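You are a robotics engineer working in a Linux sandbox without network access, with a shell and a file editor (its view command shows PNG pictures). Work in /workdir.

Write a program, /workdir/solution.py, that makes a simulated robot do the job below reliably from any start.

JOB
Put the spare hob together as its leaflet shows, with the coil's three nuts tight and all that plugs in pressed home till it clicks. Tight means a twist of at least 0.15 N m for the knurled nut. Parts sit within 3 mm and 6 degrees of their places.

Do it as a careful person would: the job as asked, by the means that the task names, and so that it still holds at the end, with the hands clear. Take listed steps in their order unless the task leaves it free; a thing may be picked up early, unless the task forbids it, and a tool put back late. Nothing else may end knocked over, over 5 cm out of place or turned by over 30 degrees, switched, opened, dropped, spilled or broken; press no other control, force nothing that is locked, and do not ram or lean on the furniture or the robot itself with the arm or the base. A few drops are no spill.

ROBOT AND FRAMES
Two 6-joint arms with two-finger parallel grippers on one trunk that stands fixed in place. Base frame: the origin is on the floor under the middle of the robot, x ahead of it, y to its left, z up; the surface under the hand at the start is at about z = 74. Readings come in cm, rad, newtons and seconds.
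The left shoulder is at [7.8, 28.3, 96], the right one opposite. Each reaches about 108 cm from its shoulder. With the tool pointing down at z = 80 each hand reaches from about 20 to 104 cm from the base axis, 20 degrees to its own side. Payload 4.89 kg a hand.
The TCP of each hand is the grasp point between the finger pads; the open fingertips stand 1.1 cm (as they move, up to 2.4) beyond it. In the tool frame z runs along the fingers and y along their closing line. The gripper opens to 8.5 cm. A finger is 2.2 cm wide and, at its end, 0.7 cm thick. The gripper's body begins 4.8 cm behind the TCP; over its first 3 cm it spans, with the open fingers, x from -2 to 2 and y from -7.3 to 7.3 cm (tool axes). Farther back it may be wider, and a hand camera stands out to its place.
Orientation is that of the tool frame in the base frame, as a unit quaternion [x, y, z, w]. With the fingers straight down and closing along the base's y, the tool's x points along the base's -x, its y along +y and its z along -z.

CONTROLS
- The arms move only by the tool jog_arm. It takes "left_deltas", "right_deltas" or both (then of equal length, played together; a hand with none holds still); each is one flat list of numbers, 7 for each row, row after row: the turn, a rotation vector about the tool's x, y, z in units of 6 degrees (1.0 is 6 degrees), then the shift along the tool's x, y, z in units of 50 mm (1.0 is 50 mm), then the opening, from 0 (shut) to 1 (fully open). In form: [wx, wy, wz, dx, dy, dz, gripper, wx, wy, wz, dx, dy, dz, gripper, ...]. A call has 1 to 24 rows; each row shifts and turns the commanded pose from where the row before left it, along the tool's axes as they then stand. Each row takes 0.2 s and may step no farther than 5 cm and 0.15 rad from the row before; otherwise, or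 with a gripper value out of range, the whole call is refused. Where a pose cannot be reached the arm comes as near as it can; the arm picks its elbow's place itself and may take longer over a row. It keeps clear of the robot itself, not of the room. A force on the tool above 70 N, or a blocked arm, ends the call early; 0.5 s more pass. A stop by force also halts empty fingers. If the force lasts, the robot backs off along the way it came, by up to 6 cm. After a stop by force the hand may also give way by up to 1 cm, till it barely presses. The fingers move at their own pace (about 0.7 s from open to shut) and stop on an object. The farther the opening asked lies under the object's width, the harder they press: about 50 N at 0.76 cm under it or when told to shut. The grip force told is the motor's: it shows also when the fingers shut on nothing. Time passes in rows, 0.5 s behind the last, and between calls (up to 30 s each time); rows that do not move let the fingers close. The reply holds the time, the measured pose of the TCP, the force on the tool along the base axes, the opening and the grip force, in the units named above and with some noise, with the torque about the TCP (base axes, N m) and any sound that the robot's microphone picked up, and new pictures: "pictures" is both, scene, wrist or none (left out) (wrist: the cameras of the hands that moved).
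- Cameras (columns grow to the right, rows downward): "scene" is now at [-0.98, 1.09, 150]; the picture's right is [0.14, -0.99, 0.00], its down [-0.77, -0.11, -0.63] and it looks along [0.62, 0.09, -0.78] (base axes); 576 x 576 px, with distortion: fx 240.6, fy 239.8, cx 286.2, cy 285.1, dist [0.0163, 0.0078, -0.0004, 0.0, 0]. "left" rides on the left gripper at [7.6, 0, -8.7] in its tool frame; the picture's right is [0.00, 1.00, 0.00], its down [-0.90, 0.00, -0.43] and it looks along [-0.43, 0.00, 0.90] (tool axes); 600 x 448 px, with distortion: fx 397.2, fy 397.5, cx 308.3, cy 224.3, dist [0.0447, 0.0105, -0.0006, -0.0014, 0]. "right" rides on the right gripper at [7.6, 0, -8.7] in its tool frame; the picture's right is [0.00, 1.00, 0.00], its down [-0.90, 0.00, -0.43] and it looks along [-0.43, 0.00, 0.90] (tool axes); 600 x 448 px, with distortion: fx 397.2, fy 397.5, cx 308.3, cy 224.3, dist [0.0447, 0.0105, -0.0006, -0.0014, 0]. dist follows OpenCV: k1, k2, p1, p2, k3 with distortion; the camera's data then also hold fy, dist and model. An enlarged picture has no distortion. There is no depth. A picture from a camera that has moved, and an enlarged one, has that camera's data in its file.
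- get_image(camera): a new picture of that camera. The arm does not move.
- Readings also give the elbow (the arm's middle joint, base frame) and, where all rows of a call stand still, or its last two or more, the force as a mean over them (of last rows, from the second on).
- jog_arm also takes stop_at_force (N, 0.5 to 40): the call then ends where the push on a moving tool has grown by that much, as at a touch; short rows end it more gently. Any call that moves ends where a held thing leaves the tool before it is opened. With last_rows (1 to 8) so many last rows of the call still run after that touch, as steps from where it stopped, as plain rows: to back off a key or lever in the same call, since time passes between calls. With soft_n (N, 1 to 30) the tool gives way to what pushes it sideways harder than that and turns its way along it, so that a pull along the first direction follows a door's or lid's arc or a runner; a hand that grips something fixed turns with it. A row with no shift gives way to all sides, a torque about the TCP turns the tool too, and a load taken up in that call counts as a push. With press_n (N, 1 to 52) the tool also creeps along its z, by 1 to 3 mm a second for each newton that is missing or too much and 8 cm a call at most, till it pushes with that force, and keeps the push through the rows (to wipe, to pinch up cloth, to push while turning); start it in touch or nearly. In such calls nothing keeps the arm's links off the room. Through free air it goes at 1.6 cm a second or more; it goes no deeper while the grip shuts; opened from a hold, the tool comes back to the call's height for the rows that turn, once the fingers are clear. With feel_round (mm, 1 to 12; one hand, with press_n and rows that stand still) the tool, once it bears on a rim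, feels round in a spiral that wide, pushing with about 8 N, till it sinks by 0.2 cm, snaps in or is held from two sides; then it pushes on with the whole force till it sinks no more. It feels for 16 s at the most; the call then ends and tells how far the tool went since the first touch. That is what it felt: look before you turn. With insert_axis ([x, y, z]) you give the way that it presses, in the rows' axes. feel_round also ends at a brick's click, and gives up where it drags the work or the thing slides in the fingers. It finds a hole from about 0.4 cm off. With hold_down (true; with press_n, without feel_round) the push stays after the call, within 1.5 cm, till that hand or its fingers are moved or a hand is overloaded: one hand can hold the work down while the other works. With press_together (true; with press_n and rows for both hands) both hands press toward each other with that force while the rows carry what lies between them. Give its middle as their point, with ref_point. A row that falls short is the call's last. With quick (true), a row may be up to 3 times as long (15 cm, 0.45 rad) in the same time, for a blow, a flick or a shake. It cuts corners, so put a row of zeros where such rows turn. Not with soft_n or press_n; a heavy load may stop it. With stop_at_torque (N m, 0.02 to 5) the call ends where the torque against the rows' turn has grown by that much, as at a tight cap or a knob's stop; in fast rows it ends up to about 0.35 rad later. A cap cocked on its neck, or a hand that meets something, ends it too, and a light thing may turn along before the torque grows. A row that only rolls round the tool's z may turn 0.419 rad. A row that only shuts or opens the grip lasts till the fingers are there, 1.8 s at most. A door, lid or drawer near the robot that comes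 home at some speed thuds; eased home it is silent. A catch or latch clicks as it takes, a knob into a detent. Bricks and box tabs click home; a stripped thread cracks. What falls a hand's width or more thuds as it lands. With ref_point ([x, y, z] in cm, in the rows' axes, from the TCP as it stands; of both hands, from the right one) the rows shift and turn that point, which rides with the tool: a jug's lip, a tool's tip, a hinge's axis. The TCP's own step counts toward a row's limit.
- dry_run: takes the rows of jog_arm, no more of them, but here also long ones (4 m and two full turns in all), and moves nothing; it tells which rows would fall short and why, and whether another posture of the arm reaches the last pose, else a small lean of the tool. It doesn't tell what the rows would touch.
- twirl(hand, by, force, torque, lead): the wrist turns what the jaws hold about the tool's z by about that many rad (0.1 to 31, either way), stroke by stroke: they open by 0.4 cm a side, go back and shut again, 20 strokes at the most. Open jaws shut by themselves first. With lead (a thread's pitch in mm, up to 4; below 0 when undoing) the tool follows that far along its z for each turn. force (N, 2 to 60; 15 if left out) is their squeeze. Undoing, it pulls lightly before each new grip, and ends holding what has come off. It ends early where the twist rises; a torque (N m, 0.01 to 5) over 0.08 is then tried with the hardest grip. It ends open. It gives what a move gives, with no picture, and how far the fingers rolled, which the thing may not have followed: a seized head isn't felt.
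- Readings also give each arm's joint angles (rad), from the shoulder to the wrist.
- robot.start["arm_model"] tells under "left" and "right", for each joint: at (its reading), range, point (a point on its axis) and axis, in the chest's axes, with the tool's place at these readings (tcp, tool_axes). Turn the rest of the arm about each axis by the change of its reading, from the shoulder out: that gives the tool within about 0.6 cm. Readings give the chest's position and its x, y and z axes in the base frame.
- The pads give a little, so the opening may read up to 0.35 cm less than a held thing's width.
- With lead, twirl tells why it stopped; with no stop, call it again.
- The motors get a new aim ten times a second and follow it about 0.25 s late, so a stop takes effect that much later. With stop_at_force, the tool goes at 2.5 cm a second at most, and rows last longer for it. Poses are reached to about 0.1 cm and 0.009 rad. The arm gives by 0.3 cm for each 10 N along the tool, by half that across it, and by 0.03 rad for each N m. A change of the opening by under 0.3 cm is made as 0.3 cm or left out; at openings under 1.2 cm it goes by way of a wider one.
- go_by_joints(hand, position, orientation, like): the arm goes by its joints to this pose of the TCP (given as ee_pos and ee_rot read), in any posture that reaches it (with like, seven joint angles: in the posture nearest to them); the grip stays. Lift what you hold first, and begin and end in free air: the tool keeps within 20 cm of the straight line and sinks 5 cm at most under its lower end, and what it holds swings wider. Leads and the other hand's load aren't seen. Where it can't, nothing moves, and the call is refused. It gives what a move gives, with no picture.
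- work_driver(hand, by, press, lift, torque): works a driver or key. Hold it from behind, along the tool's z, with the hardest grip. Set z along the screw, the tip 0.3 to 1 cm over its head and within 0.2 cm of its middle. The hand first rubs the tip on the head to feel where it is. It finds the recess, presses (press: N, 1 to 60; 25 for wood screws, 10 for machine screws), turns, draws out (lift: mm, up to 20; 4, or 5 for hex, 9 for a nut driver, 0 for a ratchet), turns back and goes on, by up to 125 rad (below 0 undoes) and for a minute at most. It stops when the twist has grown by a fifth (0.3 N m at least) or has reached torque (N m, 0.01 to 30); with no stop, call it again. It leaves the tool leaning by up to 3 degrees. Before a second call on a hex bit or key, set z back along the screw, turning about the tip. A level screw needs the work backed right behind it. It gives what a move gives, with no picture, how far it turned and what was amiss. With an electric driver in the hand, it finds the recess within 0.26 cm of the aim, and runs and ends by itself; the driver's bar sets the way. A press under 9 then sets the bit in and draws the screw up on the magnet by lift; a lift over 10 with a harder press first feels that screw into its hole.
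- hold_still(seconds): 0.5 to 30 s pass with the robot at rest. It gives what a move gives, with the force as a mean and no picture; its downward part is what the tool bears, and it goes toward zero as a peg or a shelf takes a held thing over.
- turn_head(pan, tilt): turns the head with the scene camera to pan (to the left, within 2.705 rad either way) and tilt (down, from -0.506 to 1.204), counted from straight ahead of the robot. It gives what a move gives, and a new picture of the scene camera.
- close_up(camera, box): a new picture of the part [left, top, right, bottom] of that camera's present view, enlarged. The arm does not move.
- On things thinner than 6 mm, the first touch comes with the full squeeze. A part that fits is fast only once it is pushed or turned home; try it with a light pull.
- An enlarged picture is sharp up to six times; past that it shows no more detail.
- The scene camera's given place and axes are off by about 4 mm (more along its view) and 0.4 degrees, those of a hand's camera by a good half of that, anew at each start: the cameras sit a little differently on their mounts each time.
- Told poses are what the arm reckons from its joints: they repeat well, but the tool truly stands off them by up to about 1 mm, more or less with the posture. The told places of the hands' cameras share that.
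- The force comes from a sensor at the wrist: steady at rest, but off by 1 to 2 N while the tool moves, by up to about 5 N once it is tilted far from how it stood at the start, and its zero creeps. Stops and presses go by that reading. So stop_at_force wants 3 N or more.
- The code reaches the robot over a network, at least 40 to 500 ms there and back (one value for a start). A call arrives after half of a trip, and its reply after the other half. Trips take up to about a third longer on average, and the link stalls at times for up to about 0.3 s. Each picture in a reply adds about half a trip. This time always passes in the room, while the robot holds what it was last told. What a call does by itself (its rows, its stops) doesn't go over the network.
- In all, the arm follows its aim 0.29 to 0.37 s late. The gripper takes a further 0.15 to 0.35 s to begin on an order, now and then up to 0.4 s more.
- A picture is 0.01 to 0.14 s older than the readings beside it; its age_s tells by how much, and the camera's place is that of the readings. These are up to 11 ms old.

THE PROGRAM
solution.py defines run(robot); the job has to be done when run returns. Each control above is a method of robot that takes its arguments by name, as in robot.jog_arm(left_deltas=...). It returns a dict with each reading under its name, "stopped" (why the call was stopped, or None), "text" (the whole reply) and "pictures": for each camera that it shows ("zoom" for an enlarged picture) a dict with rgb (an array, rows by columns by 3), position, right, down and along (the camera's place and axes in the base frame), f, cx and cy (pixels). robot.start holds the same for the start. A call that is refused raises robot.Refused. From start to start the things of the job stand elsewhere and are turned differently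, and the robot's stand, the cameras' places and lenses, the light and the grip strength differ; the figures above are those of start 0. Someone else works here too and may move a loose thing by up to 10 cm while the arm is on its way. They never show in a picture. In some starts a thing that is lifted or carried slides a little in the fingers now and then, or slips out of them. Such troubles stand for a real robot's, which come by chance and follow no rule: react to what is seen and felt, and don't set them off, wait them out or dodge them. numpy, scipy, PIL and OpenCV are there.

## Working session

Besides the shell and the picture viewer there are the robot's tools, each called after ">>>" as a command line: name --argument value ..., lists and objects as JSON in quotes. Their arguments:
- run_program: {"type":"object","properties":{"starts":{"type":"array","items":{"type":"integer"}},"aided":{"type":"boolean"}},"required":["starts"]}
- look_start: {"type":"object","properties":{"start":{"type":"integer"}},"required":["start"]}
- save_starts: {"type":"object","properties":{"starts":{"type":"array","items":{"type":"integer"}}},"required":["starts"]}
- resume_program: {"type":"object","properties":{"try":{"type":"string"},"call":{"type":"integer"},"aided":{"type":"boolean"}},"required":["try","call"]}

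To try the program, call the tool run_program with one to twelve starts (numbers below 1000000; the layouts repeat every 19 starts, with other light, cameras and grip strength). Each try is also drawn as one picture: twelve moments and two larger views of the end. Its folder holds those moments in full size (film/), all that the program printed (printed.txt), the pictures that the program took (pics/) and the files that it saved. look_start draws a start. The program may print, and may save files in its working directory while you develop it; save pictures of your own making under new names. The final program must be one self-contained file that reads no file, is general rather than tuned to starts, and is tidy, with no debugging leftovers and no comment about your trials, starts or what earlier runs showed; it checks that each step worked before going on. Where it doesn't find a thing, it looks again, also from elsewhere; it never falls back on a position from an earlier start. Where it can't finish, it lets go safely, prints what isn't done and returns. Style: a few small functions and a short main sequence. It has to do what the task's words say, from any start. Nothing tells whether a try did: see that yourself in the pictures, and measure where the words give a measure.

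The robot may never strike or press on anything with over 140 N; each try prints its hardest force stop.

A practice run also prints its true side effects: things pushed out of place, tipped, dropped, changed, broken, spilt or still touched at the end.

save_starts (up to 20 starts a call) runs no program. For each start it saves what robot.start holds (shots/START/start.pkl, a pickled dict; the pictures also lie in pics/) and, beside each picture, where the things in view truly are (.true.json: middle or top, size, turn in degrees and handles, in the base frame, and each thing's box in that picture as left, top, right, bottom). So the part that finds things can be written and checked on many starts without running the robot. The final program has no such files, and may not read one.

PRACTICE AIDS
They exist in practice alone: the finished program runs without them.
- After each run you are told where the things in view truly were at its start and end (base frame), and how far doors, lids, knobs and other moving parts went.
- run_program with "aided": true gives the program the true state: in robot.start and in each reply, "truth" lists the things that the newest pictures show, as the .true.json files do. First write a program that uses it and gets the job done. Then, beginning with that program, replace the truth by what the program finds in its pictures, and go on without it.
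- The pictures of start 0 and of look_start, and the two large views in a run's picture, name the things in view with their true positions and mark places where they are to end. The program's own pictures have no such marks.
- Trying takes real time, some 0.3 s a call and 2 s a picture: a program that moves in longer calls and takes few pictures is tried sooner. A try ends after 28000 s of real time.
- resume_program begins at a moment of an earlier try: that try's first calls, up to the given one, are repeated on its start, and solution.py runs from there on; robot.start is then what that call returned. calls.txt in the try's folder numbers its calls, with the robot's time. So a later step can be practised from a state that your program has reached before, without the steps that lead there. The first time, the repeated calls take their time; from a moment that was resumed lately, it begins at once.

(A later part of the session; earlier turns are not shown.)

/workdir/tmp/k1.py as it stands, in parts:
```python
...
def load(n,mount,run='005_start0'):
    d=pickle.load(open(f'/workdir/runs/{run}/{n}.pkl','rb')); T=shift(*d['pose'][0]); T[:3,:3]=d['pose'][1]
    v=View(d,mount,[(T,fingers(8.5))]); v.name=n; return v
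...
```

```bash
cd /workdir && cat src/10_geometry.py src/20_vision.py
```

```text
import copy

import cv2
import numpy as np
from scipy.optimize import least_squares
from scipy.spatial import cKDTree
from scipy.spatial.transform import Rotation

# Lengths are in cm and angles in degrees. A pose is a 4 x 4 matrix.
X, Y, Z = np.eye(3)
CUBE = np.array([[i, j, k] for i in (-1, 1) for j in (-1, 1) for k in (-1, 1)])


class Trouble(Exception):
    """A step did not work."""


# ---------------------------------------------------------------- poses

def shift(x=0.0, y=0.0, z=0.0):
    pose = np.eye(4)
    pose[:3, 3] = x, y, z
    return pose


def turn(vector):
    pose = np.eye(4)
    pose[:3, :3] = Rotation.from_rotvec(np.radians(vector)).as_matrix()
    return pose


def turn_of(pose):
    return np.degrees(Rotation.from_matrix(pose[:3, :3]).as_rotvec())


def flat(x, y, z, yaw=0.0):
    return shift(x, y, z) @ turn(Z * yaw)


def yaw_of(pose):
    """Heading of a pose, taken from its y axis."""
    return np.degrees(np.arctan2(-pose[0, 1], pose[1, 1]))


def nudged(pose, step):
    """The pose shifted by step[:3] and turned about its origin by step[3:], in outer axes."""
    return shift(*(pose[:3, 3] + step[:3])) @ turn(step[3:]) @ shift(*-pose[:3, 3]) @ pose


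def apply(pose, points):
    return np.asarray(points, float) @ pose[:3, :3].T + pose[:3, 3]


def wrapped(angle, period=360.0):
    return (angle + period / 2) % period - period / 2


inv = np.linalg.inv
norm = np.linalg.norm


# ---------------------------------------------------------------- shapes

def box(x, y, bottom, top, length, width):
    """A solid: the axis it is round about (none), its middle and its half sizes."""
    return None, np.array([x, y, (bottom + top) / 2]), np.array([length, width, top - bottom]) / 2


def rod(x, y, bottom, top, diameter):
    return 2, np.array([x, y, (bottom + top) / 2]), np.array([diameter, diameter, top - bottom]) / 2


def lying_rod(x, z, length, diameter):
    return 0, np.array([x, 0, z]), np.array([length, diameter, diameter]) / 2


def ends_of(solid, pitch):
    """Points and tangents round both end faces of a solid."""
    axis, middle, half = solid
    roll = 0 if axis is None else axis + 1
    a, b, c = np.roll(half, -roll)
    rims = np.vstack([rectangle(0, 0, z, 2 * a, 2 * b, pitch) if axis is None else circle(0, 0, z, 2 * a, pitch)
                      for z in (-c, c)])
    return np.c_[np.roll(rims[:, :3], roll, 1) + middle, np.roll(rims[:, 3:], roll, 1)]


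def segment(a, b, pitch):
    """Points and tangents along a straight edge, without its ends."""
    count = max(2, round(norm(b - a) / pitch))
    points = a + (b - a) * ((np.arange(count) + 0.5) / count)[:, None]
    return np.c_[points, np.tile((b - a) / norm(b - a), (count, 1))]


def circle(x, y, z, diameter, pitch=0.1):
    angle = np.linspace(0, 2 * np.pi, max(12, round(np.pi * diameter / pitch)), endpoint=False)
    c, s = np.cos(angle), np.sin(angle)
    return np.c_[x + c * diameter / 2, y + s * diameter / 2, z + 0 * c, -s, c, 0 * c]


def rectangle(x, y, z, length, width, pitch=0.2):
    corners = np.array([[1, 1, 0], [-1, 1, 0], [-1, -1, 0], [1, -1, 0]]) * [length / 2, width / 2, 0] + [x, y, z]
    return np.vstack([segment(corners[i - 1], corners[i], pitch) for i in range(4)])


def blocked(points, eye, solids):
    """Which points have a solid between them and the eye."""
    way = eye - points + 1e-9
    hit = np.zeros(len(points), bool)
    for axis, middle, half in solids:
        start, half = points - middle, half - 0.015
        one, other = (-half - start) / way, (half - start) / way
        near, far = np.minimum(one, other).max(1), np.maximum(one, other).min(1)
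        if axis is not None:
            cross = 1 - np.eye(3)[axis]
            a, b, c = way ** 2 @ cross, (way * start) @ cross, start ** 2 @ cross - half[axis - 1] ** 2
            root = np.sqrt(np.maximum(b * b - a * c, 0))
            near, far = np.maximum(near, (-b - root) / a), np.minimum(far, (-b + root) / a)
        hit |= (near < far) & (far > 0)
    return hit


class Shape:
    """Boxes and rods, with further edges (marks) and thin bright lines drawn on them.

    The plain solids hide what is behind them, but their own edges are not looked for.
    """

    def __init__(self, solids=(), marks=(), lines=(), plain=(), pitch=0.12):
        self.solids, self.pitch = list(solids) + list(plain), pitch
        self.rods = [solid for solid in solids if solid[0] is not None]
        self.lines = np.vstack([np.zeros((0, 6)), *lines])
        uprights = [segment(middle + half * [i, j, -1], middle + half * [i, j, 1], pitch)
                    for axis, middle, half in solids if axis is None for i in (-1, 1) for j in (-1, 1)]
        self.edges = np.vstack([*marks, *(ends_of(solid, pitch) for solid in solids), *uprights])
        self.hulls = [apply(shift(*middle), half * CUBE) if axis is None else ends_of((axis, middle, half), 1.0)[:, :3]
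                      for axis, middle, half in self.solids]
        self.middle = (self.edges[:, :3].min(0) + self.edges[:, :3].max(0)) / 2
        self.radius = norm(self.edges[:, :3] - self.middle, axis=1).max()

    def outline(self, eye):
        """Points, tangents and is-a-line flags of the edges that an eye (in the shape's axes) sees."""
        edges = [self.lines, self.edges]
        for axis, middle, half in self.rods:
            along, radius = np.eye(3)[axis], half[axis - 1]
            away = (eye - middle) * (1 - along)
            share = radius / max(norm(away), 1e-6)
            for side in (-1, 1) if share < 0.8 else ():
                rim = middle + share * (share * away + side * np.sqrt(1 - share ** 2) * np.cross(along, away))
                edges.append(segment(rim - half * along, rim + half * along, self.pitch))
        edges = np.vstack(edges)
        seen = ~blocked(edges[:, :3], eye, self.solids)
        return edges[seen, :3], edges[seen, 3:], (np.arange(len(edges)) < len(self.lines))[seen]


# ---------------------------------------------------------------- fitting shapes to pictures

class View:
    """An undistorted picture, its camera's pose and the solids that stand in its way."""

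    def __init__(self, picture, mount=np.eye(4), screens=()):
        axes = np.array([picture["right"], picture["down"], picture["along"]]).T
        self.told = shift(*picture["position"])
        self.told[:3, :3] = Rotation.from_matrix(axes).as_matrix()
        self.pose = self.told @ mount
        self.f, self.centre = picture["f"], np.array([picture["cx"], picture["cy"]])
        self.rgb = picture["rgb"].astype(np.float32)
        self.size = np.array(self.rgb.shape[1::-1])
        self.screens = list(screens)
        self.blurs = {}

    @property
    def eye(self):
        return self.pose[:3, 3]

    def within(self, frame):
        """The same view in the axes of another frame."""
        other = copy.copy(self)
        other.pose = inv(frame) @ self.pose
        other.screens = [(inv(frame) @ pose, solids) for pose, solids in self.screens]
        return other

    def project(self, points):
        local = apply(inv(self.pose), points)
        return self.centre + self.f * local[..., :2] / np.maximum(local[..., 2:], 1e-3)

    def ground(self, pixels, z):
        """Where the rays through these pixels meet the level z."""
        flat_rays = (np.asarray(pixels, float) - self.centre) / self.f
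        rays = np.concatenate([flat_rays, np.ones_like(flat_rays[..., :1])], -1) @ self.pose[:3, :3].T
        return self.eye + rays * (z - self.eye[2]) / rays[..., 2:]

    def scale(self, point):
        """Pixels per cm at a point."""
        return self.f / max(apply(inv(self.pose), point)[2], 1.0)

    def shows(self, points, margin=3):
        pixels = self.project(points)
        seen = ((pixels > margin) & (pixels < self.size - 1 - margin)).all(1)
        for pose, solids in self.screens:
            seen &= ~blocked(apply(inv(pose), points), apply(inv(pose), self.eye), solids)
        return seen

    def tones(self, blur):
        """The picture on a scale that weighs dark and light edges alike."""
        blur = round(2 ** (round(2 * np.log2(blur)) / 2), 2)
        if blur not in self.blurs:
            self.blurs[blur] = cv2.GaussianBlur(np.log(self.rgb + 0.25 * np.median(self.rgb) + 5), (0, 0), blur)
        return self.blurs[blur]

    def outline(self, shape, pose):
        """The visible edge points of a shape, with their pixels, normals there and line flags."""
        points, tangents, is_line = shape.outline(apply(inv(pose), self.eye))
        seen = self.shows(apply(pose, points))
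        points, tangents, is_line = points[seen], tangents[seen], is_line[seen]
        pixels = self.project(apply(pose, points))
        along = self.project(apply(pose, points + 0.01 * tangents)) - pixels
        return points, pixels, along[:, ::-1] * [-1, 1] / (norm(along, axis=1)[:, None] + 1e-9), is_line


def sample(image, pixels):
    pixels = pixels.astype(np.float32)
    return cv2.remap(image, pixels[..., 0], pixels[..., 1], cv2.INTER_LINEAR, borderMode=cv2.BORDER_REPLICATE)


def match(view, shape, pose, reach):
    """For each visible edge point: the nearby edge in the picture, its normal and its strength (0 to 1)."""
    points, pixels, normals, is_line = view.outline(shape, pose)
    if len(points) == 0:
        return points, pixels, normals, np.zeros(0)
    scale = view.scale(apply(pose, points.mean(0)))
    step = max(reach * scale / 8, 0.5)
    offsets = np.arange(-10, 11) * step
    blur = max(0.7 * step, 0.8, 0.012 * scale)
    spots = pixels[:, None] + normals[:, None] * offsets[:, None]
    along = (normals[:, ::-1] * [-1, 1])[:, None] * 1.5 * blur
    tones = sum(sample(view.tones(blur), spots + side * along) for side in (-1, 0, 1)) / 3
    response = norm(tones[:, 2:] - tones[:, :-2], axis=2) * blur / step
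    if is_line.any():
        wide = max(blur, 0.035 * scale)
        across = normals[is_line, None] * 2 * wide
        mid, left, right = (sample(view.tones(wide), spots[is_line, 1:-1] + side * across).sum(2) for side in (0, -1, 1))
        response[is_line] = np.maximum(2 * mid - left - right - 0.5 * abs(left - right), 0) / 3
    peaks = (response[:, 1:-1] >= response[:, :-2]) & (response[:, 1:-1] > response[:, 2:])
    worth = peaks * np.sqrt(response[:, 1:-1]) * np.exp(-0.5 * (np.arange(-8, 9) / 6) ** 2)
    best, rows = worth.argmax(1) + 1, np.arange(len(points))
    before, top, after = (response[rows, best + k] for k in (-1, 0, 1))
    fine = np.clip(0.5 * (before - after) / np.minimum(before - 2 * top + after, -1e-9), -0.5, 0.5)
    strength = np.clip((top - 0.02) / 0.1, 0, 1) * (worth.max(1) > 0)
    return points, pixels + normals * ((best - 9 + fine) * step)[:, None], normals, strength


def misfit(view, pose, found):
    """How far (cm) each matched edge lies from where the pose puts it."""
    points, pixels, normals, _ = found
    placed = apply(pose, points)
    return ((view.project(placed) - pixels) * normals).sum(1) / view.scale(placed.mean(0))


ON_TABLE = np.array([3, 3, 0, 0, 0, 30.0])


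def fit(views, shape, pose, slack=ON_TABLE, reaches=(0.4, 0.3, 0.2, 0.12, 0.07, 0.05)):
    """Refine a pose on the edges in some views. Slack says how far each of its six values may be off.

    Returns the pose and the share of the shape's edges that was found in place.
    """
    free, moved = np.flatnonzero(slack), np.zeros(6)
    for reach in reaches:
        matches = [(view, match(view, shape, nudged(pose, moved), reach)) for view in views]
        matches = [(view, found) for view, found in matches if len(found[0]) > 8]
        if not matches:
            return pose, 0.0
        strength = np.concatenate([found[3] for _, found in matches])

        def errors(step):
            return np.concatenate([misfit(view, nudged(pose, step), found) for view, found in matches])

        for _ in range(3):
            error = errors(moved)
            slopes = np.array([errors(moved + 0.01 * np.eye(6)[k]) - error for k in free]).T / 0.01
            weighted = slopes.T * strength / (1 + (3 * error / reach) ** 2) ** 2 / 0.06 ** 2
            prior = 1 / slack[free] ** 2
            moved[free] -= np.linalg.solve(weighted @ slopes + np.diag(prior), weighted @ error + prior * moved[free])
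    near = max(0.04, 1.0 / min(view.scale(pose[:3, 3]) for view, _ in matches))
    return nudged(pose, moved), float(np.mean(strength * np.exp(-0.5 * (errors(moved) / near) ** 2)))


def search(view, shape, poses, radius, step=0.12):
    """The best of some poses, each slid by up to radius in x and y, and how well its edges lie on the picture's."""
    outlines = [view.outline(shape, pose) for pose in poses]
    outlines = [(pose, pixels[::len(pixels) // 200 + 1], normals[::len(pixels) // 200 + 1])
                for pose, (_, pixels, normals, _) in zip(poses, outlines) if len(pixels) > 8]
    if not outlines:
        return poses[0], 0.0
    centre = apply(outlines[0][0], shape.middle)
    span = int(radius / step)
    half = span + int(1.3 * shape.radius / step) + 8
    axis = np.arange(-half, half + 1) * step
    plane = np.stack(np.broadcast_arrays(axis[:, None], axis, 0.0), -1) + centre
    tones = sample(view.tones(max(0.8, 0.7 * step * view.scale(centre))), view.project(plane))
    slopes = np.stack(np.gradient(tones, axis=(0, 1)), -1)
    angles = np.arange(8) * np.pi / 8
    across = np.array([norm(slopes @ np.float32([np.cos(a), np.sin(a)]), axis=2) for a in angles])
    evidence = np.clip((across - np.roll(across, 4, 0)) / 0.08, 0, 1) ** 0.7
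    best = (poses[0], 0.0)
    for pose, pixels, normals in outlines:
        spots = view.ground(pixels, centre[2])
        along = view.ground(pixels + normals[:, ::-1] * [1, -1], centre[2]) - spots
        facing = np.round(np.arctan2(along[:, 0], -along[:, 1]) * 8 / np.pi).astype(int) % 8
        corners = np.clip(np.round((spots - centre)[:, :2] / step).astype(int) + half - span, 0, 2 * (half - span))
        votes = sum(evidence[k, i:i + 2 * span + 1, j:j + 2 * span + 1] for k, (i, j) in zip(facing, corners))
        if votes.max() / len(spots) > best[1]:
            slide = (np.array(np.unravel_index(votes.argmax(), votes.shape)) - span) * step
            best = (shift(*slide) @ pose, votes.max() / len(spots))
    return best
```

```bash
cd /workdir && cat src/30_hand.py src/35_kinds.py
```

```text
# ---------------------------------------------------------------- the arms

WIDE = 8.5
DOWN = turn(Y * 180)
CAMERA = shift(7.6, 0, -8.7) @ turn(Y * -25.6) @ turn(Z * 90)


def fingertip(gap):
    """How far the fingertips stand beyond the TCP."""
    return np.sqrt(5.75 ** 2 - (gap / 2 - 0.567) ** 2) - 3.3


def fingers(gap):
    """Pads, their backing and the knuckles, in the tool's axes."""
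    tip = fingertip(gap)
    return [box(0, side * (gap / 2 + out), tip - far, tip - near, length, width) for side in (-1, 1)
            for out, far, near, length, width in ((0.35, 3.8, 0, 2.2, 0.7), (1.0, 4, 0.6, 1.4, 0.7),
                                                  (1.5, 7, 4, 2.8, 3.0))]


def finger_edges(gap):
    tip, edges = fingertip(gap), []
    for side in (-1, 1):
        for x, ends in ((1.092, [(0.652, 0.46), (0.652, 3.5)]), (1.092, [(0.146, 1.1), (0.146, 3.5)]),
                        (1.092, [(0.1, 0.36), (0.55, 0.36)]), (1.092, [(0.2, 3.768), (0.55, 3.768)]),
                        (-1.092, [(-0.009, 0.8), (-0.009, 3.4)])):
            edges.append(segment(*(np.array([x, side * (gap / 2 + out), tip - back]) for out, back in ends), 0.07))
    return Shape(marks=edges)


def posture(sign, pose):
    """The three wrist joints' places and the last joint's roll for a tool pose; None where it is out of reach."""
    shoulder = np.array([6, 42 * sign, 96])
    last = pose[:3, 3] - 24.18 * pose[:3, 2]
    out = last - shoulder
    if norm(out[:2]) < 25:
        return None
    heading = np.arctan2(out[1], out[0]) + sign * np.arcsin(13.4 / norm(out[:2]))
    across = np.array([-np.sin(heading), np.cos(heading), 0])
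    link = np.cross(pose[:3, 2], across)
    link /= norm(link)
    middle = last - 10.03 * link
    first = middle + 12.7 * sign * across
    if not 22 < norm(first - shoulder) < 81.2:
        return None
    return np.array([first, middle, last]), np.degrees(np.arctan2(link @ pose[:3, 1], -link @ pose[:3, 0]))


def eyeing(point, distance, yaw, slant):
    """The tool pose whose camera looks at a point, heading along yaw and slanting so far from straight down."""
    return flat(*point, yaw) @ turn(Y * (180 - slant)) @ turn(Z * 90) @ shift(z=-distance) @ inv(CAMERA)


class Hand:
    """One arm with its gripper and its camera."""

    def __init__(self, robot, side, sign):
        self.robot, self.side, self.sign = robot, side, sign
        self.reply, self.opening = robot.start, WIDE
        self.lens = robot.start["pictures"][side]
        self.mount = np.eye(4)
        self.clicked = False

    def reading(self, name):
        return self.reply[f"{self.side}_{name}"]

    @property
    def gap(self):
        return self.reading("finger_gap")

    @property
    def pose(self):
        pose = shift(*self.reading("ee_pos"))
        pose[:3, :3] = Rotation.from_quat(self.reading("ee_rot")).as_matrix()
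        return pose

    def order(self, control, **arguments):
        self.reply = getattr(self.robot, control)(**arguments)
        self.clicked |= "click" in str(self.reply.get("sound"))
        return self.reply["stopped"]

    def jog(self, poses, **options):
        """Run through these poses, one to a row. Returns why it stopped early, if it did."""
        steps = [inv(before) @ after for before, after in zip([self.pose] + poses, poses)]
        rows = np.array([[*turn_of(step) / 6, *step[:3, 3] / 5, self.opening / WIDE] for step in steps])
        for first in range(0, len(rows), 24):
            deltas = {f"{self.side}_deltas": rows[first:first + 24].ravel().tolist()}
            if self.order("jog_arm", pictures="none", **deltas, **options):
                return self.reply["stopped"]
        return None

    def way(self, start, end, stride):
        """Poses on a straight line, rolling the way round that the last joint allows."""
        postures = [posture(self.sign, pose) for pose in (start, end)]
        roll, end_roll = [found[1] for found in postures] if all(postures) else (0, 0)
        swing = turn_of(turn(Z * roll) @ inv(start) @ end @ turn(Z * -end_roll))
        offset = end[:3, 3] - start[:3, 3]
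        count = int(max(norm(offset) / stride, (norm(swing) + abs(end_roll - roll)) / min(8, 3 * stride))) + 1
        return [shift(*share * offset) @ start @ turn(Z * -roll) @ turn(share * swing)
                @ turn(Z * (roll + share * (end_roll - roll))) for share in np.arange(1, count + 1) / count]

    def move(self, *targets, stride=4.0, **options):
        poses = []
        for start, end in zip((self.pose,) + targets, targets):
            poses += poses[-1:] + self.way(start, end, stride)
        return self.jog(poses, **options)

    def settle(self, target):
        """Come as near to a pose as the arm can be aimed."""
        for _ in range(3):
            if abs(target[:3, 3] - self.pose[:3, 3]).max() < 0.06 and norm(turn_of(inv(self.pose) @ target)) < 0.35:
                return
            self.move(target, stride=1.0)

    def grip(self, opening):
        self.opening = float(np.clip(opening, 0, WIDE))
        self.jog([self.pose] * 2)

    def look(self, points=None):
        """A picture of the hand's camera, enlarged to these points."""
        size = np.array(self.lens["rgb"].shape[1::-1])
        low, high = np.zeros(2), size
        if points is not None:
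            local = apply(inv(self.pose @ CAMERA), points)
            pixels = [self.lens["cx"], self.lens["cy"]] + self.lens["f"] * local[:, :2] / np.maximum(local[:, 2:], 1)
            low = np.clip(pixels.min(0) - 15, 0, size - 100)
            high = np.clip(pixels.max(0) + 15, low + 100, size)
        picture = self.robot.close_up(camera=self.side, box=[int(edge) for edge in (*low, *high)])["pictures"]["zoom"]
        return View(picture, self.mount, [(self.pose, fingers(self.gap))])

    def calibrate(self):
        """Find how the camera really sits on the hand, from where it sees the fingers."""
        steps = []
        for opening in (4, 6, WIDE):
            self.grip(opening)
            edges = finger_edges(self.gap)
            view = self.look(apply(self.pose, edges.edges[:, :3])).within(self.pose)
            view.screens = []
            seen, _ = search(view, edges, [shift(z=z) for z in np.arange(-0.8, 0.81, 0.1)], 0.8, 0.04)
            seen, score = fit([view], edges, seen, np.array([0.3, 0.3, 0.3, 0.6, 0.6, 0.6]), (0.08, 0.06, 0.05, 0.04))
            if score > 0.75:
                error = inv(view.pose) @ inv(seen) @ view.pose
                steps.append([*error[:3, 3], *turn_of(error)])
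        if steps:
            self.mount = self.mount @ nudged(np.eye(4), np.mean(steps, 0))
        return bool(steps)


# ---------------------------------------------------------------- the hob's parts

def plug(length, width, height, spacing):
    """A block with two pin holes in its underside."""
    return Shape([box(0, 0, 0, height, length, width)], [circle(side * spacing / 2, 0, 0, 0.35) for side in (-1, 1)])


def lug(x, y):
    """The edges of one of the coil's arms, which has its hole at x, y."""
    hole, out = np.array([x, y, 0.43]), np.array([x, y, 0]) / np.hypot(x, y)
    across = np.cross(Z, out)
    sides = [segment(hole + side * across + (6.3 - np.hypot(x, y)) * out, hole + side * across + 0.4 * out, 0.2)
             for side in (-1, 1)]
    return np.vstack([circle(*hole, 0.7, 0.06), *sides])


def on_side(height, depth, angle=90):
    """The pose of a part that has tipped over about its x axis, with its middle at this height."""
    return shift(z=height) @ turn(X * angle) @ shift(z=-depth)


class Kind:
    """A sort of part. Its axes stand in the middle of its underside, with x along its length.

    colours: those of the patches that give it away in a picture, and size: how wide such a patch is.
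    period: the turn about z after which it looks the same (0 for a round part).
    rests: the ways it may lie on the table, upright first.
    """

    def __init__(self, name, shape, colours=(), size=(0, 0), period=0, rests=()):
        self.name, self.shape, self.colours, self.size, self.period = name, shape, colours, size, period
        self.rests = [np.eye(4), *rests]


POSTS = [(8.3, 0), (-3.8, 7.5), (-3.8, -7.5)]
FRAMES = [(-10.19, 0, 2.15, 10.34), (-0.6, -6, 1.845, 3.243), (2.9, -6, 1.845, 3.243), (0, 0, 1.447, 2.842),
          (0, 6, 3.36, 3.36), (4, 0, 1.838, 2.217), (7.19, -5.6, 2.943, 6.134), (5.8, 6.2, 5.155, 5.155),
          (-4.59, 0, 1.73, 4.54)]
BOARD = 1.15

BASE = Kind("base", Shape(
    [rod(x, y, BOARD, BOARD + 4.25, 0.6) for x, y in POSTS],
    [rectangle(-1.6, 0, 0.5, 23.8, 20, 0.5), rectangle(-1.6, 0, BOARD + 0.76, 22.5, 18.8, 0.5)],
    [rectangle(x, y, BOARD, length, width) for x, y, length, width in FRAMES],
    [box(-1.6, 0, 0, 0.5, 23.8, 20), box(-1.6, 0, 0, BOARD, 22.5, 18.8), rod(0, 6, BOARD, BOARD + 1.7, 0.9),
     *(box(-4.59, side * 1.475, BOARD, BOARD + 1.565, 1.33, 1.14) for side in (-1, 1)),
     *(box(-1.6 + side * 11.11, 0, 0, BOARD + 0.76, 0.28, 18.8) for side in (-1, 1)),
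     *(box(-1.6, side * 9.26, 0, BOARD + 0.76, 22.5, 0.28) for side in (-1, 1))], 0.3), period=360)
CHOKE = Kind("choke", Shape(
    [rod(0, 0, 0.3, 1.15, 3.0)], [circle(0, 0, 1.4, 2.55), circle(0, 0, 1.4, 1.5)], plain=[rod(0, 0, 0, 1.39, 2.5)]),
    ["warm"], (2.3, 4.5))
SINK = Kind("heat sink", Shape(
    [box(0, 0, 0, 0.5, 6, 2.8), *(box(0, y, 0.5, 2.4, 3.5, 0.17) for y in np.linspace(-1.315, 1.315, 6))],
    [circle(side * 2.4, 0, 0.5, 0.5) for side in (-1, 1)], pitch=0.2), ["pale"], (4, 9), 180)
FAN = Kind("fan", Shape(
    [box(0, 0, 0, 1.5, 5, 5)], [circle(0, 0, 1.5, 4.4), circle(0, 0, 1.5, 1.8),
                                *(circle(x, y, 1.5, 0.5) for x in (-2, 2) for y in (-2, 2))]), ["dark"], (4.5, 9), 90)
FILTER = Kind("filter", plug(2.6, 1.2, 1.7, 1.4), ["warm"], (2, 4.5), 180, [on_side(0.6, 0.85)])
RELAY = Kind("relay", plug(2.0, 1.6, 1.8, 1.0), ["blue"], (1.5, 4.5), 180)
CAPACITOR = Kind("capacitor", plug(3.0, 1.6, 2.2, 1.8), ["dark"], (2.5, 5.5), 180, [on_side(0.8, 1.1)])
CONTROL = Kind("control board", Shape(
    [box(0, 0, 0, 1.2, 10, 1.8), box(0, 0, 1.2, 1.4, 12.4, 3.15), box(-3, 0, 1.4, 4.8, 3.55, 1.95),
     box(4, 0, 1.4, 2.77, 1.6, 1.6), rod(4, 0, 2.77, 6.8, 0.55)], pitch=0.2),
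    ["dark"], (2.5, 7), 360, [on_side(1.2, 3.45, 100), on_side(1.2, 3.45, -100)])
FUSE = Kind("fuse", Shape([lying_rod(0, 0.32, 3.2, 0.64)], [ends_of(lying_rod(0, 0.32, 2.14, 0.64), 0.08)], pitch=0.08),
            ["pale"], (2.5, 5), 180)
CRADLE = Kind("cradle", Shape(
    [box(0, 0, 0, 0.2, 4.4, 1.8), lying_rod(0, 1.2, 3.2, 0.64),
     *(box(x, y, 0.2, 1.2, 0.6, 0.53) for x in (-1.2, 1.2) for y in (-0.635, 0.635))],
    plain=[box(x, 0, 0.2, 0.88, 0.6, 1.78) for x in (-1.2, 1.2)]), ["pale"], (2.5, 7), 180)
SPACER = Kind("spacer", Shape([rod(0, 0, 0, 2.8, 1.6)], [circle(0, 0, z, 0.73) for z in (0, 2.8)]), ["pale"], (1.2, 5))
COIL = Kind("coil", Shape(
    [rod(0, 0, 1.15, 1.65, 0.55)],
    [circle(0, 0, 1.15, 2.2, 0.15), circle(0, 0, 1.11, 5.95, 0.3), circle(0, 0, 1.11, 12.17, 0.4),
     *(lug(x - 0.8, y) for x, y in POSTS)],
    plain=[rod(0, 0, 0, 1.1, 12.15), *(rod(x - 0.8, y, 0, 0.42, 2.0) for x, y in POSTS)]), period=360)
NUT = Kind("nut", Shape(
    [rod(0, 0, 0.45, 1.33, 2.14)], [circle(0, 0, 1.4, 0.64, 0.06)], plain=[rod(0, 0, 0, 1.39, 1.3)]),
    ["warm"], (1.5, 3.5))
RED_CAP = Kind("red cap", Shape([rod(0, 0, 0, 1.12, 1.68)]), ["warm"], (1.2, 3))
COVER = Kind("cover", Shape(
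    [box(10.9, 0, 5.85, 7.3, 2, 20)],
    [rectangle(0, 0, 5.85, 23.8, 20, 0.5), segment(np.array([-6.18, -10, 5.85]), np.array([-6.18, 10, 5.85]), 0.5),
     circle(-8.6, -4, 5.85, 1.1, 0.2), rectangle(-8.6, 3, 5.85, 1.8, 3.2, 0.3),
     *(circle(1.8, 0, 5.85, diameter, 0.5) for diameter in (13.61, 14.49))],
    plain=[box(0, 0, 0, 5.85, 23.8, 20)], pitch=0.5), period=360)
KNOB = Kind("knob", Shape([rod(0, 0, 0, 1.8, 3.14)]), ["dark"], (2.5, 5.5))

SMALL = [CHOKE, SINK, FAN, FILTER, RELAY, CAPACITOR, CONTROL, CRADLE, SPACER, NUT, RED_CAP, KNOB]
LARGE = [BASE, COVER, COIL]
```

```bash
cd /workdir && cat src/40_room.py dev/off.py dev/sweep.py dev/build.py dev/mont.py
```

```text
# ---------------------------------------------------------------- the table and what lies on it

CELL = 0.2
CORNER = np.array([0.0, -80.0])
CELLS = np.moveaxis(np.mgrid[:650, :900], 0, -1) * CELL + CORNER


def disc(radius):
    return cv2.getStructuringElement(cv2.MORPH_ELLIPSE, (2 * round(radius) + 1,) * 2)


def paint(image, points, value):
    """Fill the outline round some points, given as column and row."""
    cv2.fillConvexPoly(image, cv2.convexHull(np.round(points * 8).astype(np.int32)), value, shift=3)


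def colour_masks(view):
    """Where a picture shows the bare table, and where things of each colour."""
    slope = np.sqrt(sum(part ** 2 for part in np.gradient(view.tones(1.4), axis=(0, 1))).sum(2))
    smooth = cv2.morphologyEx(np.uint8(slope < 0.04), cv2.MORPH_OPEN, np.ones((5, 5)))

    def brightest(mask):
        labels = cv2.connectedComponents(np.uint8(mask), connectivity=4)[1]
        return labels == 1 + np.bincount(labels.ravel(), (view.rgb.min(2) ** 2).ravel(), 2)[1:].argmax()

    tint = np.log((cv2.GaussianBlur(view.rgb, (0, 0), 1.2) + 2) / (np.median(view.rgb[brightest(smooth)], 0) + 2))
    light, warmth = tint.mean(2), tint[..., 0] - tint[..., 2]
    hue = norm(tint - light[..., None], axis=2)
    plain = (smooth > 0) & (hue < 0.11) & (light > -0.6)
    return brightest(plain), {"pale": ~plain, "dark": (light < -0.5) & (hue < 0.25),
                              "warm": warmth > 0.5, "blue": warmth < -0.5}


def patches(view, mask, level):
    """The middle and the width (cm) of each patch of a mask that lies wholly in the picture."""
    mask = cv2.morphologyEx(np.uint8(mask), cv2.MORPH_OPEN, np.ones((3, 3)))
    for outline in cv2.findContours(mask, cv2.RETR_LIST, cv2.CHAIN_APPROX_SIMPLE)[0]:
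        pixel, radius = cv2.minEnclosingCircle(outline)
        if cv2.contourArea(outline, True) < -20 and outline.min() > 0 and (outline.max((0, 1)) < view.size - 1).all():
            middle = view.ground(pixel, level + 0.9)
            yield middle, 2 * radius / view.scale(middle)


def locate(view, kind, rests, point, radius):
    """The pose in which a part of this kind, lying near a point in one of these ways, best fits a picture."""
    shape, best = kind.shape, (None, 0.0)
    step = max(0.1, shape.radius / 30, radius / 40)
    for rest in rests:
        upright = rest[2, 2] > 0.99
        yaws = np.arange(0, (kind.period if upright else 360) or 1, min(15, 100 * step / shape.radius))
        centred = shift(*-apply(rest, shape.middle)[:2]) @ rest
        pose, score = search(view, shape, [flat(*point[:2], 0, yaw) @ centred for yaw in yaws], radius, step)
        if kind in LARGE and score > 0.25:
            middle = apply(pose, shape.middle)
            yaws = yaw_of(pose) + np.add.outer([0, 90, 120, 180, 240, 270], np.arange(-3, 3.1)).ravel()
            pose, score = search(view, shape, [flat(*middle[:2], 0, yaw) @ centred for yaw in yaws], 2.0, 0.15)
        if score > 0.4:
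            best = max(best, fit([view], shape, pose), key=lambda found: found[1])
    return best


class Thing:
    def __init__(self, kind, pose, score=1.0):
        self.kind, self.pose, self.score = kind, pose, score

    @property
    def middle(self):
        return apply(self.pose, self.kind.shape.middle)

    def hulls(self):
        """Points round each of its solids."""
        return [apply(self.pose, hull) for hull in self.kind.shape.hulls]

    def silhouette(self, view, margin):
        mask = np.zeros(view.rgb.shape[:2], np.uint8)
        for hull in self.hulls():
            paint(mask, np.clip(view.project(hull), -3000, 3000), 1)
        return cv2.dilate(mask, disc(min(margin * view.scale(self.middle), 30))) > 0


class Room:
    """The table as far as it has been seen, the wall to its left and the things found on it."""

    def __init__(self):
        self.level, self.wall, self.front = 74.0, 55.0, 30.0
        self.bare = np.zeros(CELLS.shape[:2], bool)
        self.known = self.bare.copy()
        self.things = []

    def on_table(self, view, mask):
        """A mask of a picture, laid out on the table's cells."""
        points = np.dstack([CELLS, np.full(self.bare.shape, self.level)])
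        pixels = view.project(points)
        inside = ((pixels >= 0) & (pixels <= view.size - 1)).all(2) & (norm(points - view.eye, axis=2) < 70)
        return inside & (sample(np.float32(mask), pixels) > 0.5)

    def note(self, view, bare):
        """Add the bare table that a picture shows."""
        self.bare |= self.on_table(view, bare)
        rows, columns = np.flatnonzero(self.bare.sum(1) > 40), np.flatnonzero(self.bare.sum(0) > 25)
        if len(rows) and len(columns):
            self.front = CELLS[rows[0], 0, 0]
            runs = np.split(columns, np.flatnonzero(np.diff(columns) > 1) + 1)
            self.wall = CELLS[0, runs[np.argmax([run[0] < 600 and run[-1] for run in runs])][-1], 1] + 0.3

    def near_table(self, point):
        i, j = np.round((point[:2] - CORNER) / CELL).astype(int)
        return min(i, j) > 20 and self.bare[i - 20:i + 20, j - 20:j + 20].any() and point[1] < self.wall

    def inspect(self, hand):
        """Take a picture from where the hand is, and add the things in it that are not known yet."""
        view = hand.look()
        bare, colours = colour_masks(view)
        self.note(view, bare)
        for kind in LARGE:
            if not any(thing.kind is kind for thing in self.things):
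                point = view.ground(view.size * [0.5, 0.4], self.level + kind.shape.middle[2])
                self.add(kind, *locate(view, kind, [shift(z=self.level)], point, 20))
        for colour in ("blue", "warm", "dark", "pale"):
            for middle, width in patches(view, colours[colour], self.level):
                kinds = [kind for kind in SMALL if colour in kind.colours and kind.size[0] < width < kind.size[1]]
                if kinds and self.near_table(middle) and view.shows(middle[None])[0] and not self.explains(view, middle):
                    self.identify(hand, kinds, middle)
        for thing in self.things:
            self.known |= self.on_table(view, thing.silhouette(view, 1.0))

    def explains(self, view, point):
        column, row = view.project(point).astype(int)
        return any(norm(thing.middle[:2] - point[:2]) < thing.kind.shape.radius + 8
                   and thing.silhouette(view, 0.4)[row, column] for thing in self.things)

    def identify(self, hand, kinds, middle):
        """Enlarge a patch and find out which of these kinds it is."""
        reach = max(9.5 if kind is CONTROL else kind.shape.radius + 1 for kind in kinds)
        view = hand.look(middle + reach * np.vstack([np.eye(3), -np.eye(3)]) * [1, 1, 0.3])
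        found = [(kind, *locate(view, kind, [shift(z=self.level) @ rest for rest in kind.rests], middle,
                                4.5 if kind is CONTROL else 1.3)) for kind in kinds]
        self.add(*max(found, key=lambda entry: entry[2]))

    def add(self, kind, pose, score):
        if score > 0.55:
            self.things.append(Thing(kind, pose, score))
import sys,glob,pickle,os,time,json
for f in sorted(glob.glob('/workdir/src/*.py')): exec(compile(open(f).read(),f,'exec'))
np.set_printoptions(precision=3,suppress=True,linewidth=170)
def mkview(d,mount=np.eye(4)):
    T=d['told']; v=View(dict(right=T[:3,0],down=T[:3,1],along=T[:3,2],position=T[:3,3],f=d['f'],cx=d['centre'][0],cy=d['centre'][1],rgb=d['rgb']),mount,[(d['tool'],fingers(d['gap']))])
    v.tool,v.gap,v.side,v.name=d['tool'],d['gap'],d['side'],d['name']; return v
def sweep(s): return [mkview(d) for d in pickle.load(open(sorted(glob.glob(f'/workdir/runs/*_start{s}/sweep.pkl'))[-1],'rb'))]
def draw(v,items=(),gamma=.75,text=None):
    im=(255*(np.clip(v.rgb[:,:,::-1],0,255)/255.)**gamma).astype(np.uint8).copy()
    for sh,T in items:
        for u in v.outline(sh,T)[1]: cv2.circle(im,tuple((u*16).astype(int)),13,(255,0,255),-1,cv2.LINE_AA,4)
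    cv2.putText(im,text or getattr(v,'name',''),(4,14),0,.45,(0,255,255),1)
    return im
def save(ims,cols=3,sc=1,f='/workdir/tmp/a.png'):
    H=max(i.shape[0] for i in ims);W=max(i.shape[1] for i in ims);rows=(len(ims)+cols-1)//cols
    M=np.zeros((H*rows,W*cols,3),np.uint8)
    for k,i in enumerate(ims): M[k//cols*H:k//cols*H+i.shape[0],k%cols*W:k%cols*W+i.shape[1]]=i if i.ndim==3 else i[...,None]
    cv2.imwrite(f,cv2.resize(M,None,fx=sc,fy=sc,interpolation=cv2.INTER_AREA))

import pickle
def run(robot):
    L,R=Hand(robot,'left',1),Hand(robot,'right',-1); room=Room()
    out=[]
    def rec(h,v): return dict(name='sw',side=h.side,rgb=v.rgb.astype(np.uint8),told=v.told,f=v.f,centre=v.centre,tool=h.pose,gap=h.gap,mount=h.mount)
    def go(h,x,y,yaw,slant,shoot=True):
        T=eyeing([x,y,112],0,yaw,slant)
        if posture(h.sign,T) is None: print('unreach',h.side,x,y)
        s=h.move(T)
        e=norm(h.pose[:3,3]-T[:3,3])
        if s or e>.5: print(h.side,x,y,s,e)
        if shoot:
            v=h.look(); d=rec(h,v); room.note(v,colour_masks(v)[0]); d['tiles']=[]
            for i in range(3):
                for j in range(3):
                    w=View(robot.close_up(camera=h.side,box=[200*i,149*j,200*i+200,149*j+150])['pictures']['zoom'])
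                    d['tiles'].append((w.f,w.centre,cv2.imencode('.png',w.rgb.astype(np.uint8))[1]))
            out.append(d)
    go(R,45,-35,0,0,0); R.calibrate()
    for x,y,s in((45,-35,0),(60,-35,12),(72,-35,25),(72,-8,25),(60,-8,12),(45,-8,0)): go(R,x,y,0,s)
    go(R,35,-45,0,25,0)
    go(L,45,20,0,0,0); L.calibrate()
    for x,y,w,s in((72,20,0,25),(60,20,0,12),(45,20,0,0),(50,24,90,35)): go(L,x,y,w,s)
    print(round(room.wall,2),round(room.front,2))
    for x in(55,78): go(L,x,room.wall-12,-90,0)
    pickle.dump(out,open('sweep.pkl','wb'))
    robot.turn_head(pan=-2.5,tilt=0)
    go(L,30,30,0,0,0)
# usage: build.py [extra files...]  -> solution.py ; modules named on the command line with a leading '-' are left out
import sys,glob,os
skip=[a[1:] for a in sys.argv[1:] if a.startswith('-')]
files=[f for f in sorted(glob.glob('/workdir/src/*.py')) if not any(os.path.basename(f).startswith(s) for s in skip)]+[a for a in sys.argv[1:] if not a.startswith('-')]
src=''.join(open(f).read() for f in files)
compile(src,'solution.py','exec')
open('/workdir/solution.py','w').write(src); print(len(src.splitlines()),'lines')
import sys,cv2,numpy as np
# usage: mont.py out cols scale files...
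out,cols,sc=sys.argv[1],int(sys.argv[2]),float(sys.argv[3])
ims=[]
for f in sys.argv[4:]:
    im=cv2.imread(f)
    if im is None: print('missing',f); continue
    im=cv2.resize(im,None,fx=sc,fy=sc,interpolation=cv2.INTER_AREA if sc<1 else cv2.INTER_CUBIC)
    im=(255*(im/255.)**0.75).astype(np.uint8)
    cv2.putText(im,f.split('/')[-1][:-4],(4,14),0,0.45,(0,255,255),1); ims.append(im)
H=max(i.shape[0] for i in ims);W=max(i.shape[1] for i in ims)
rows=(len(ims)+cols-1)//cols
M=np.zeros((H*rows,W*cols,3),np.uint8)
for k,i in enumerate(ims): M[k//cols*H:k//cols*H+i.shape[0],k%cols*W:k%cols*W+i.shape[1]]=i
cv2.imwrite(out,M)
```

View /workdir/start0/pics/000_scene.png

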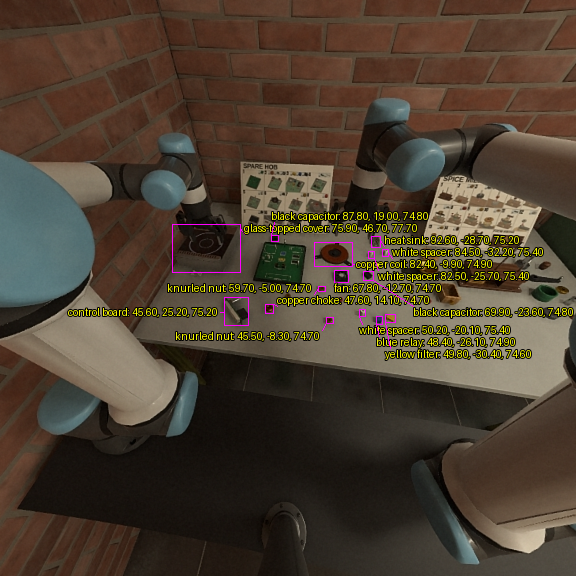

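```bash
cd /workdir && cat shots/7/pics/000_scene.true.json | python3 -c "
import json,sys
d=json.load(sys.stdin)
print(type(d))
for t in (d if isinstance(d,list) else d.get('things',d)): print(t)
" | cut -c1-220; ls runs/009_start7 runs/009_start7/pics | head -30; cat runs/009_start7/printed.txt
```

```text
<class 'dict'>
{'name': 'fan', 'centre': [65.4, -5.9, 74.7], 'size': [5.0, 5.0, 1.5], 'yaw': -148.0, 'tilt': 0, 'foot_top_z': [74.0, 75.5], 'box': [326, 276, 348, 294]}
{'name': 'heat sink', 'centre': [53.4, -15.6, 75.2], 'size': [6.0, 2.8, 2.4], 'yaw': 71.0, 'tilt': 0, 'foot_top_z': [74.0, 76.4], 'box': [357, 310, 379, 327]}
{'name': 'copper choke', 'centre': [60.7, -25.1, 74.7], 'size': [3.0, 3.0, 1.4], 'yaw': -59.0, 'tilt': 0, 'foot_top_z': [74.0, 75.4], 'box': [393, 299, 404, 308]}
{'name': 'copper coil', 'centre': [89.9, -7.2, 74.9], 'size': [17.0, 14.8, 1.7], 'yaw': -89.0, 'tilt': 0, 'foot_top_z': [74.0, 75.7], 'box': [320, 226, 366, 252]}
{'name': 'white spacer', 'centre': [77.8, -22.2, 75.4], 'size': [1.6, 1.6, 2.8], 'yaw': 151.0, 'tilt': 0, 'foot_top_z': [74.0, 76.8], 'box': [383, 258, 390, 267]}
{'name': 'white spacer', 'centre': [55.3, -4.3, 75.4], 'size': [1.6, 1.6, 2.8], 'yaw': 50.0, 'tilt': 0, 'foot_top_z': [74.0, 76.8], 'box': [328, 303, 334, 312]}
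{'name': 'white spacer', 'centre': [94.9, -23.2, 75.4], 'size': [1.6, 1.6, 2.8], 'yaw': 33.0, 'tilt': 0, 'foot_top_z': [74.0, 76.8], 'box': [383, 227, 389, 235]}
{'name': 'glass-topped cover', 'centre': [83.0, 39.5, 77.7], 'size': [20.0, 23.8, 7.4], 'yaw': -90.0, 'tilt': 0, 'foot_top_z': [74.0, 81.4], 'box': [178, 202, 251, 263]}
{'name': 'black capacitor', 'centre': [68.5, -26.9, 74.8], 'size': [3.0, 1.6, 2.2], 'yaw': -39.0, 'tilt': 90, 'foot_top_z': [74.0, 75.6], 'box': [396, 279, 408, 291]}
{'name': 'black capacitor', 'centre': [88.9, -31.1, 74.8], 'size': [3.0, 1.6, 2.2], 'yaw': -3.0, 'tilt': 90, 'foot_top_z': [74.0, 75.6], 'box': [404, 240, 412, 249]}
{'name': 'blue relay', 'centre': [57.9, 19.9, 74.9], 'size': [2.0, 1.6, 1.8], 'yaw': 157.0, 'tilt': 0, 'foot_top_z': [74.0, 75.8], 'box': [251, 288, 259, 297]}
{'name': 'yellow filter', 'centre': [87.7, -24.1, 74.6], 'size': [2.6, 1.2, 1.7], 'yaw': 143.0, 'tilt': 90, 'foot_top_z': [74.0, 75.2], 'box': [385, 242, 393, 249]}
{'name': 'fuse', 'centre': [65.8, 47.8, 75.2], 'size': [3.2, 0.6, 0.6], 'yaw': -90.0, 'tilt': 9, 'foot_top_z': [74.8, 75.6]}
{'name': 'control board', 'centre': [76.0, 54.7, 75.2], 'size': [12.4, 3.2, 6.9], 'yaw': 164.0, 'tilt': 100, 'foot_top_z': [73.0, 77.4], 'box': [159, 231, 186, 259]}
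{'name': 'knurled nut', 'centre': [68.1, 27.0, 74.7], 'size': [2.1, 2.1, 1.4], 'yaw': 102.0, 'tilt': 0, 'foot_top_z': [74.0, 75.4], 'box': [238, 264, 245, 271]}
{'name': 'knurled nut', 'centre': [78.5, -16.7, 74.7], 'size': [2.1, 2.1, 1.4], 'yaw': 50.0, 'tilt': 0, 'foot_top_z': [74.0, 75.4], 'box': [366, 257, 373, 263]}
runs/009_start7:
calls.txt
film
film.png
pics
printed.txt
solution.py
sweep.pkl

runs/009_start7/pics:
000_left.json
000_left.png
000_right.json
000_right.png
000_scene.json
000_scene.png
003_zoom.json
003_zoom.png
006_zoom.json
006_zoom.png
008_zoom.json
008_zoom.png
010_zoom.json
010_zoom.png
011_zoom.json
011_zoom.png
013_zoom.json
013_zoom.png
014_zoom.json
014_zoom.png
58.9 29.6
```

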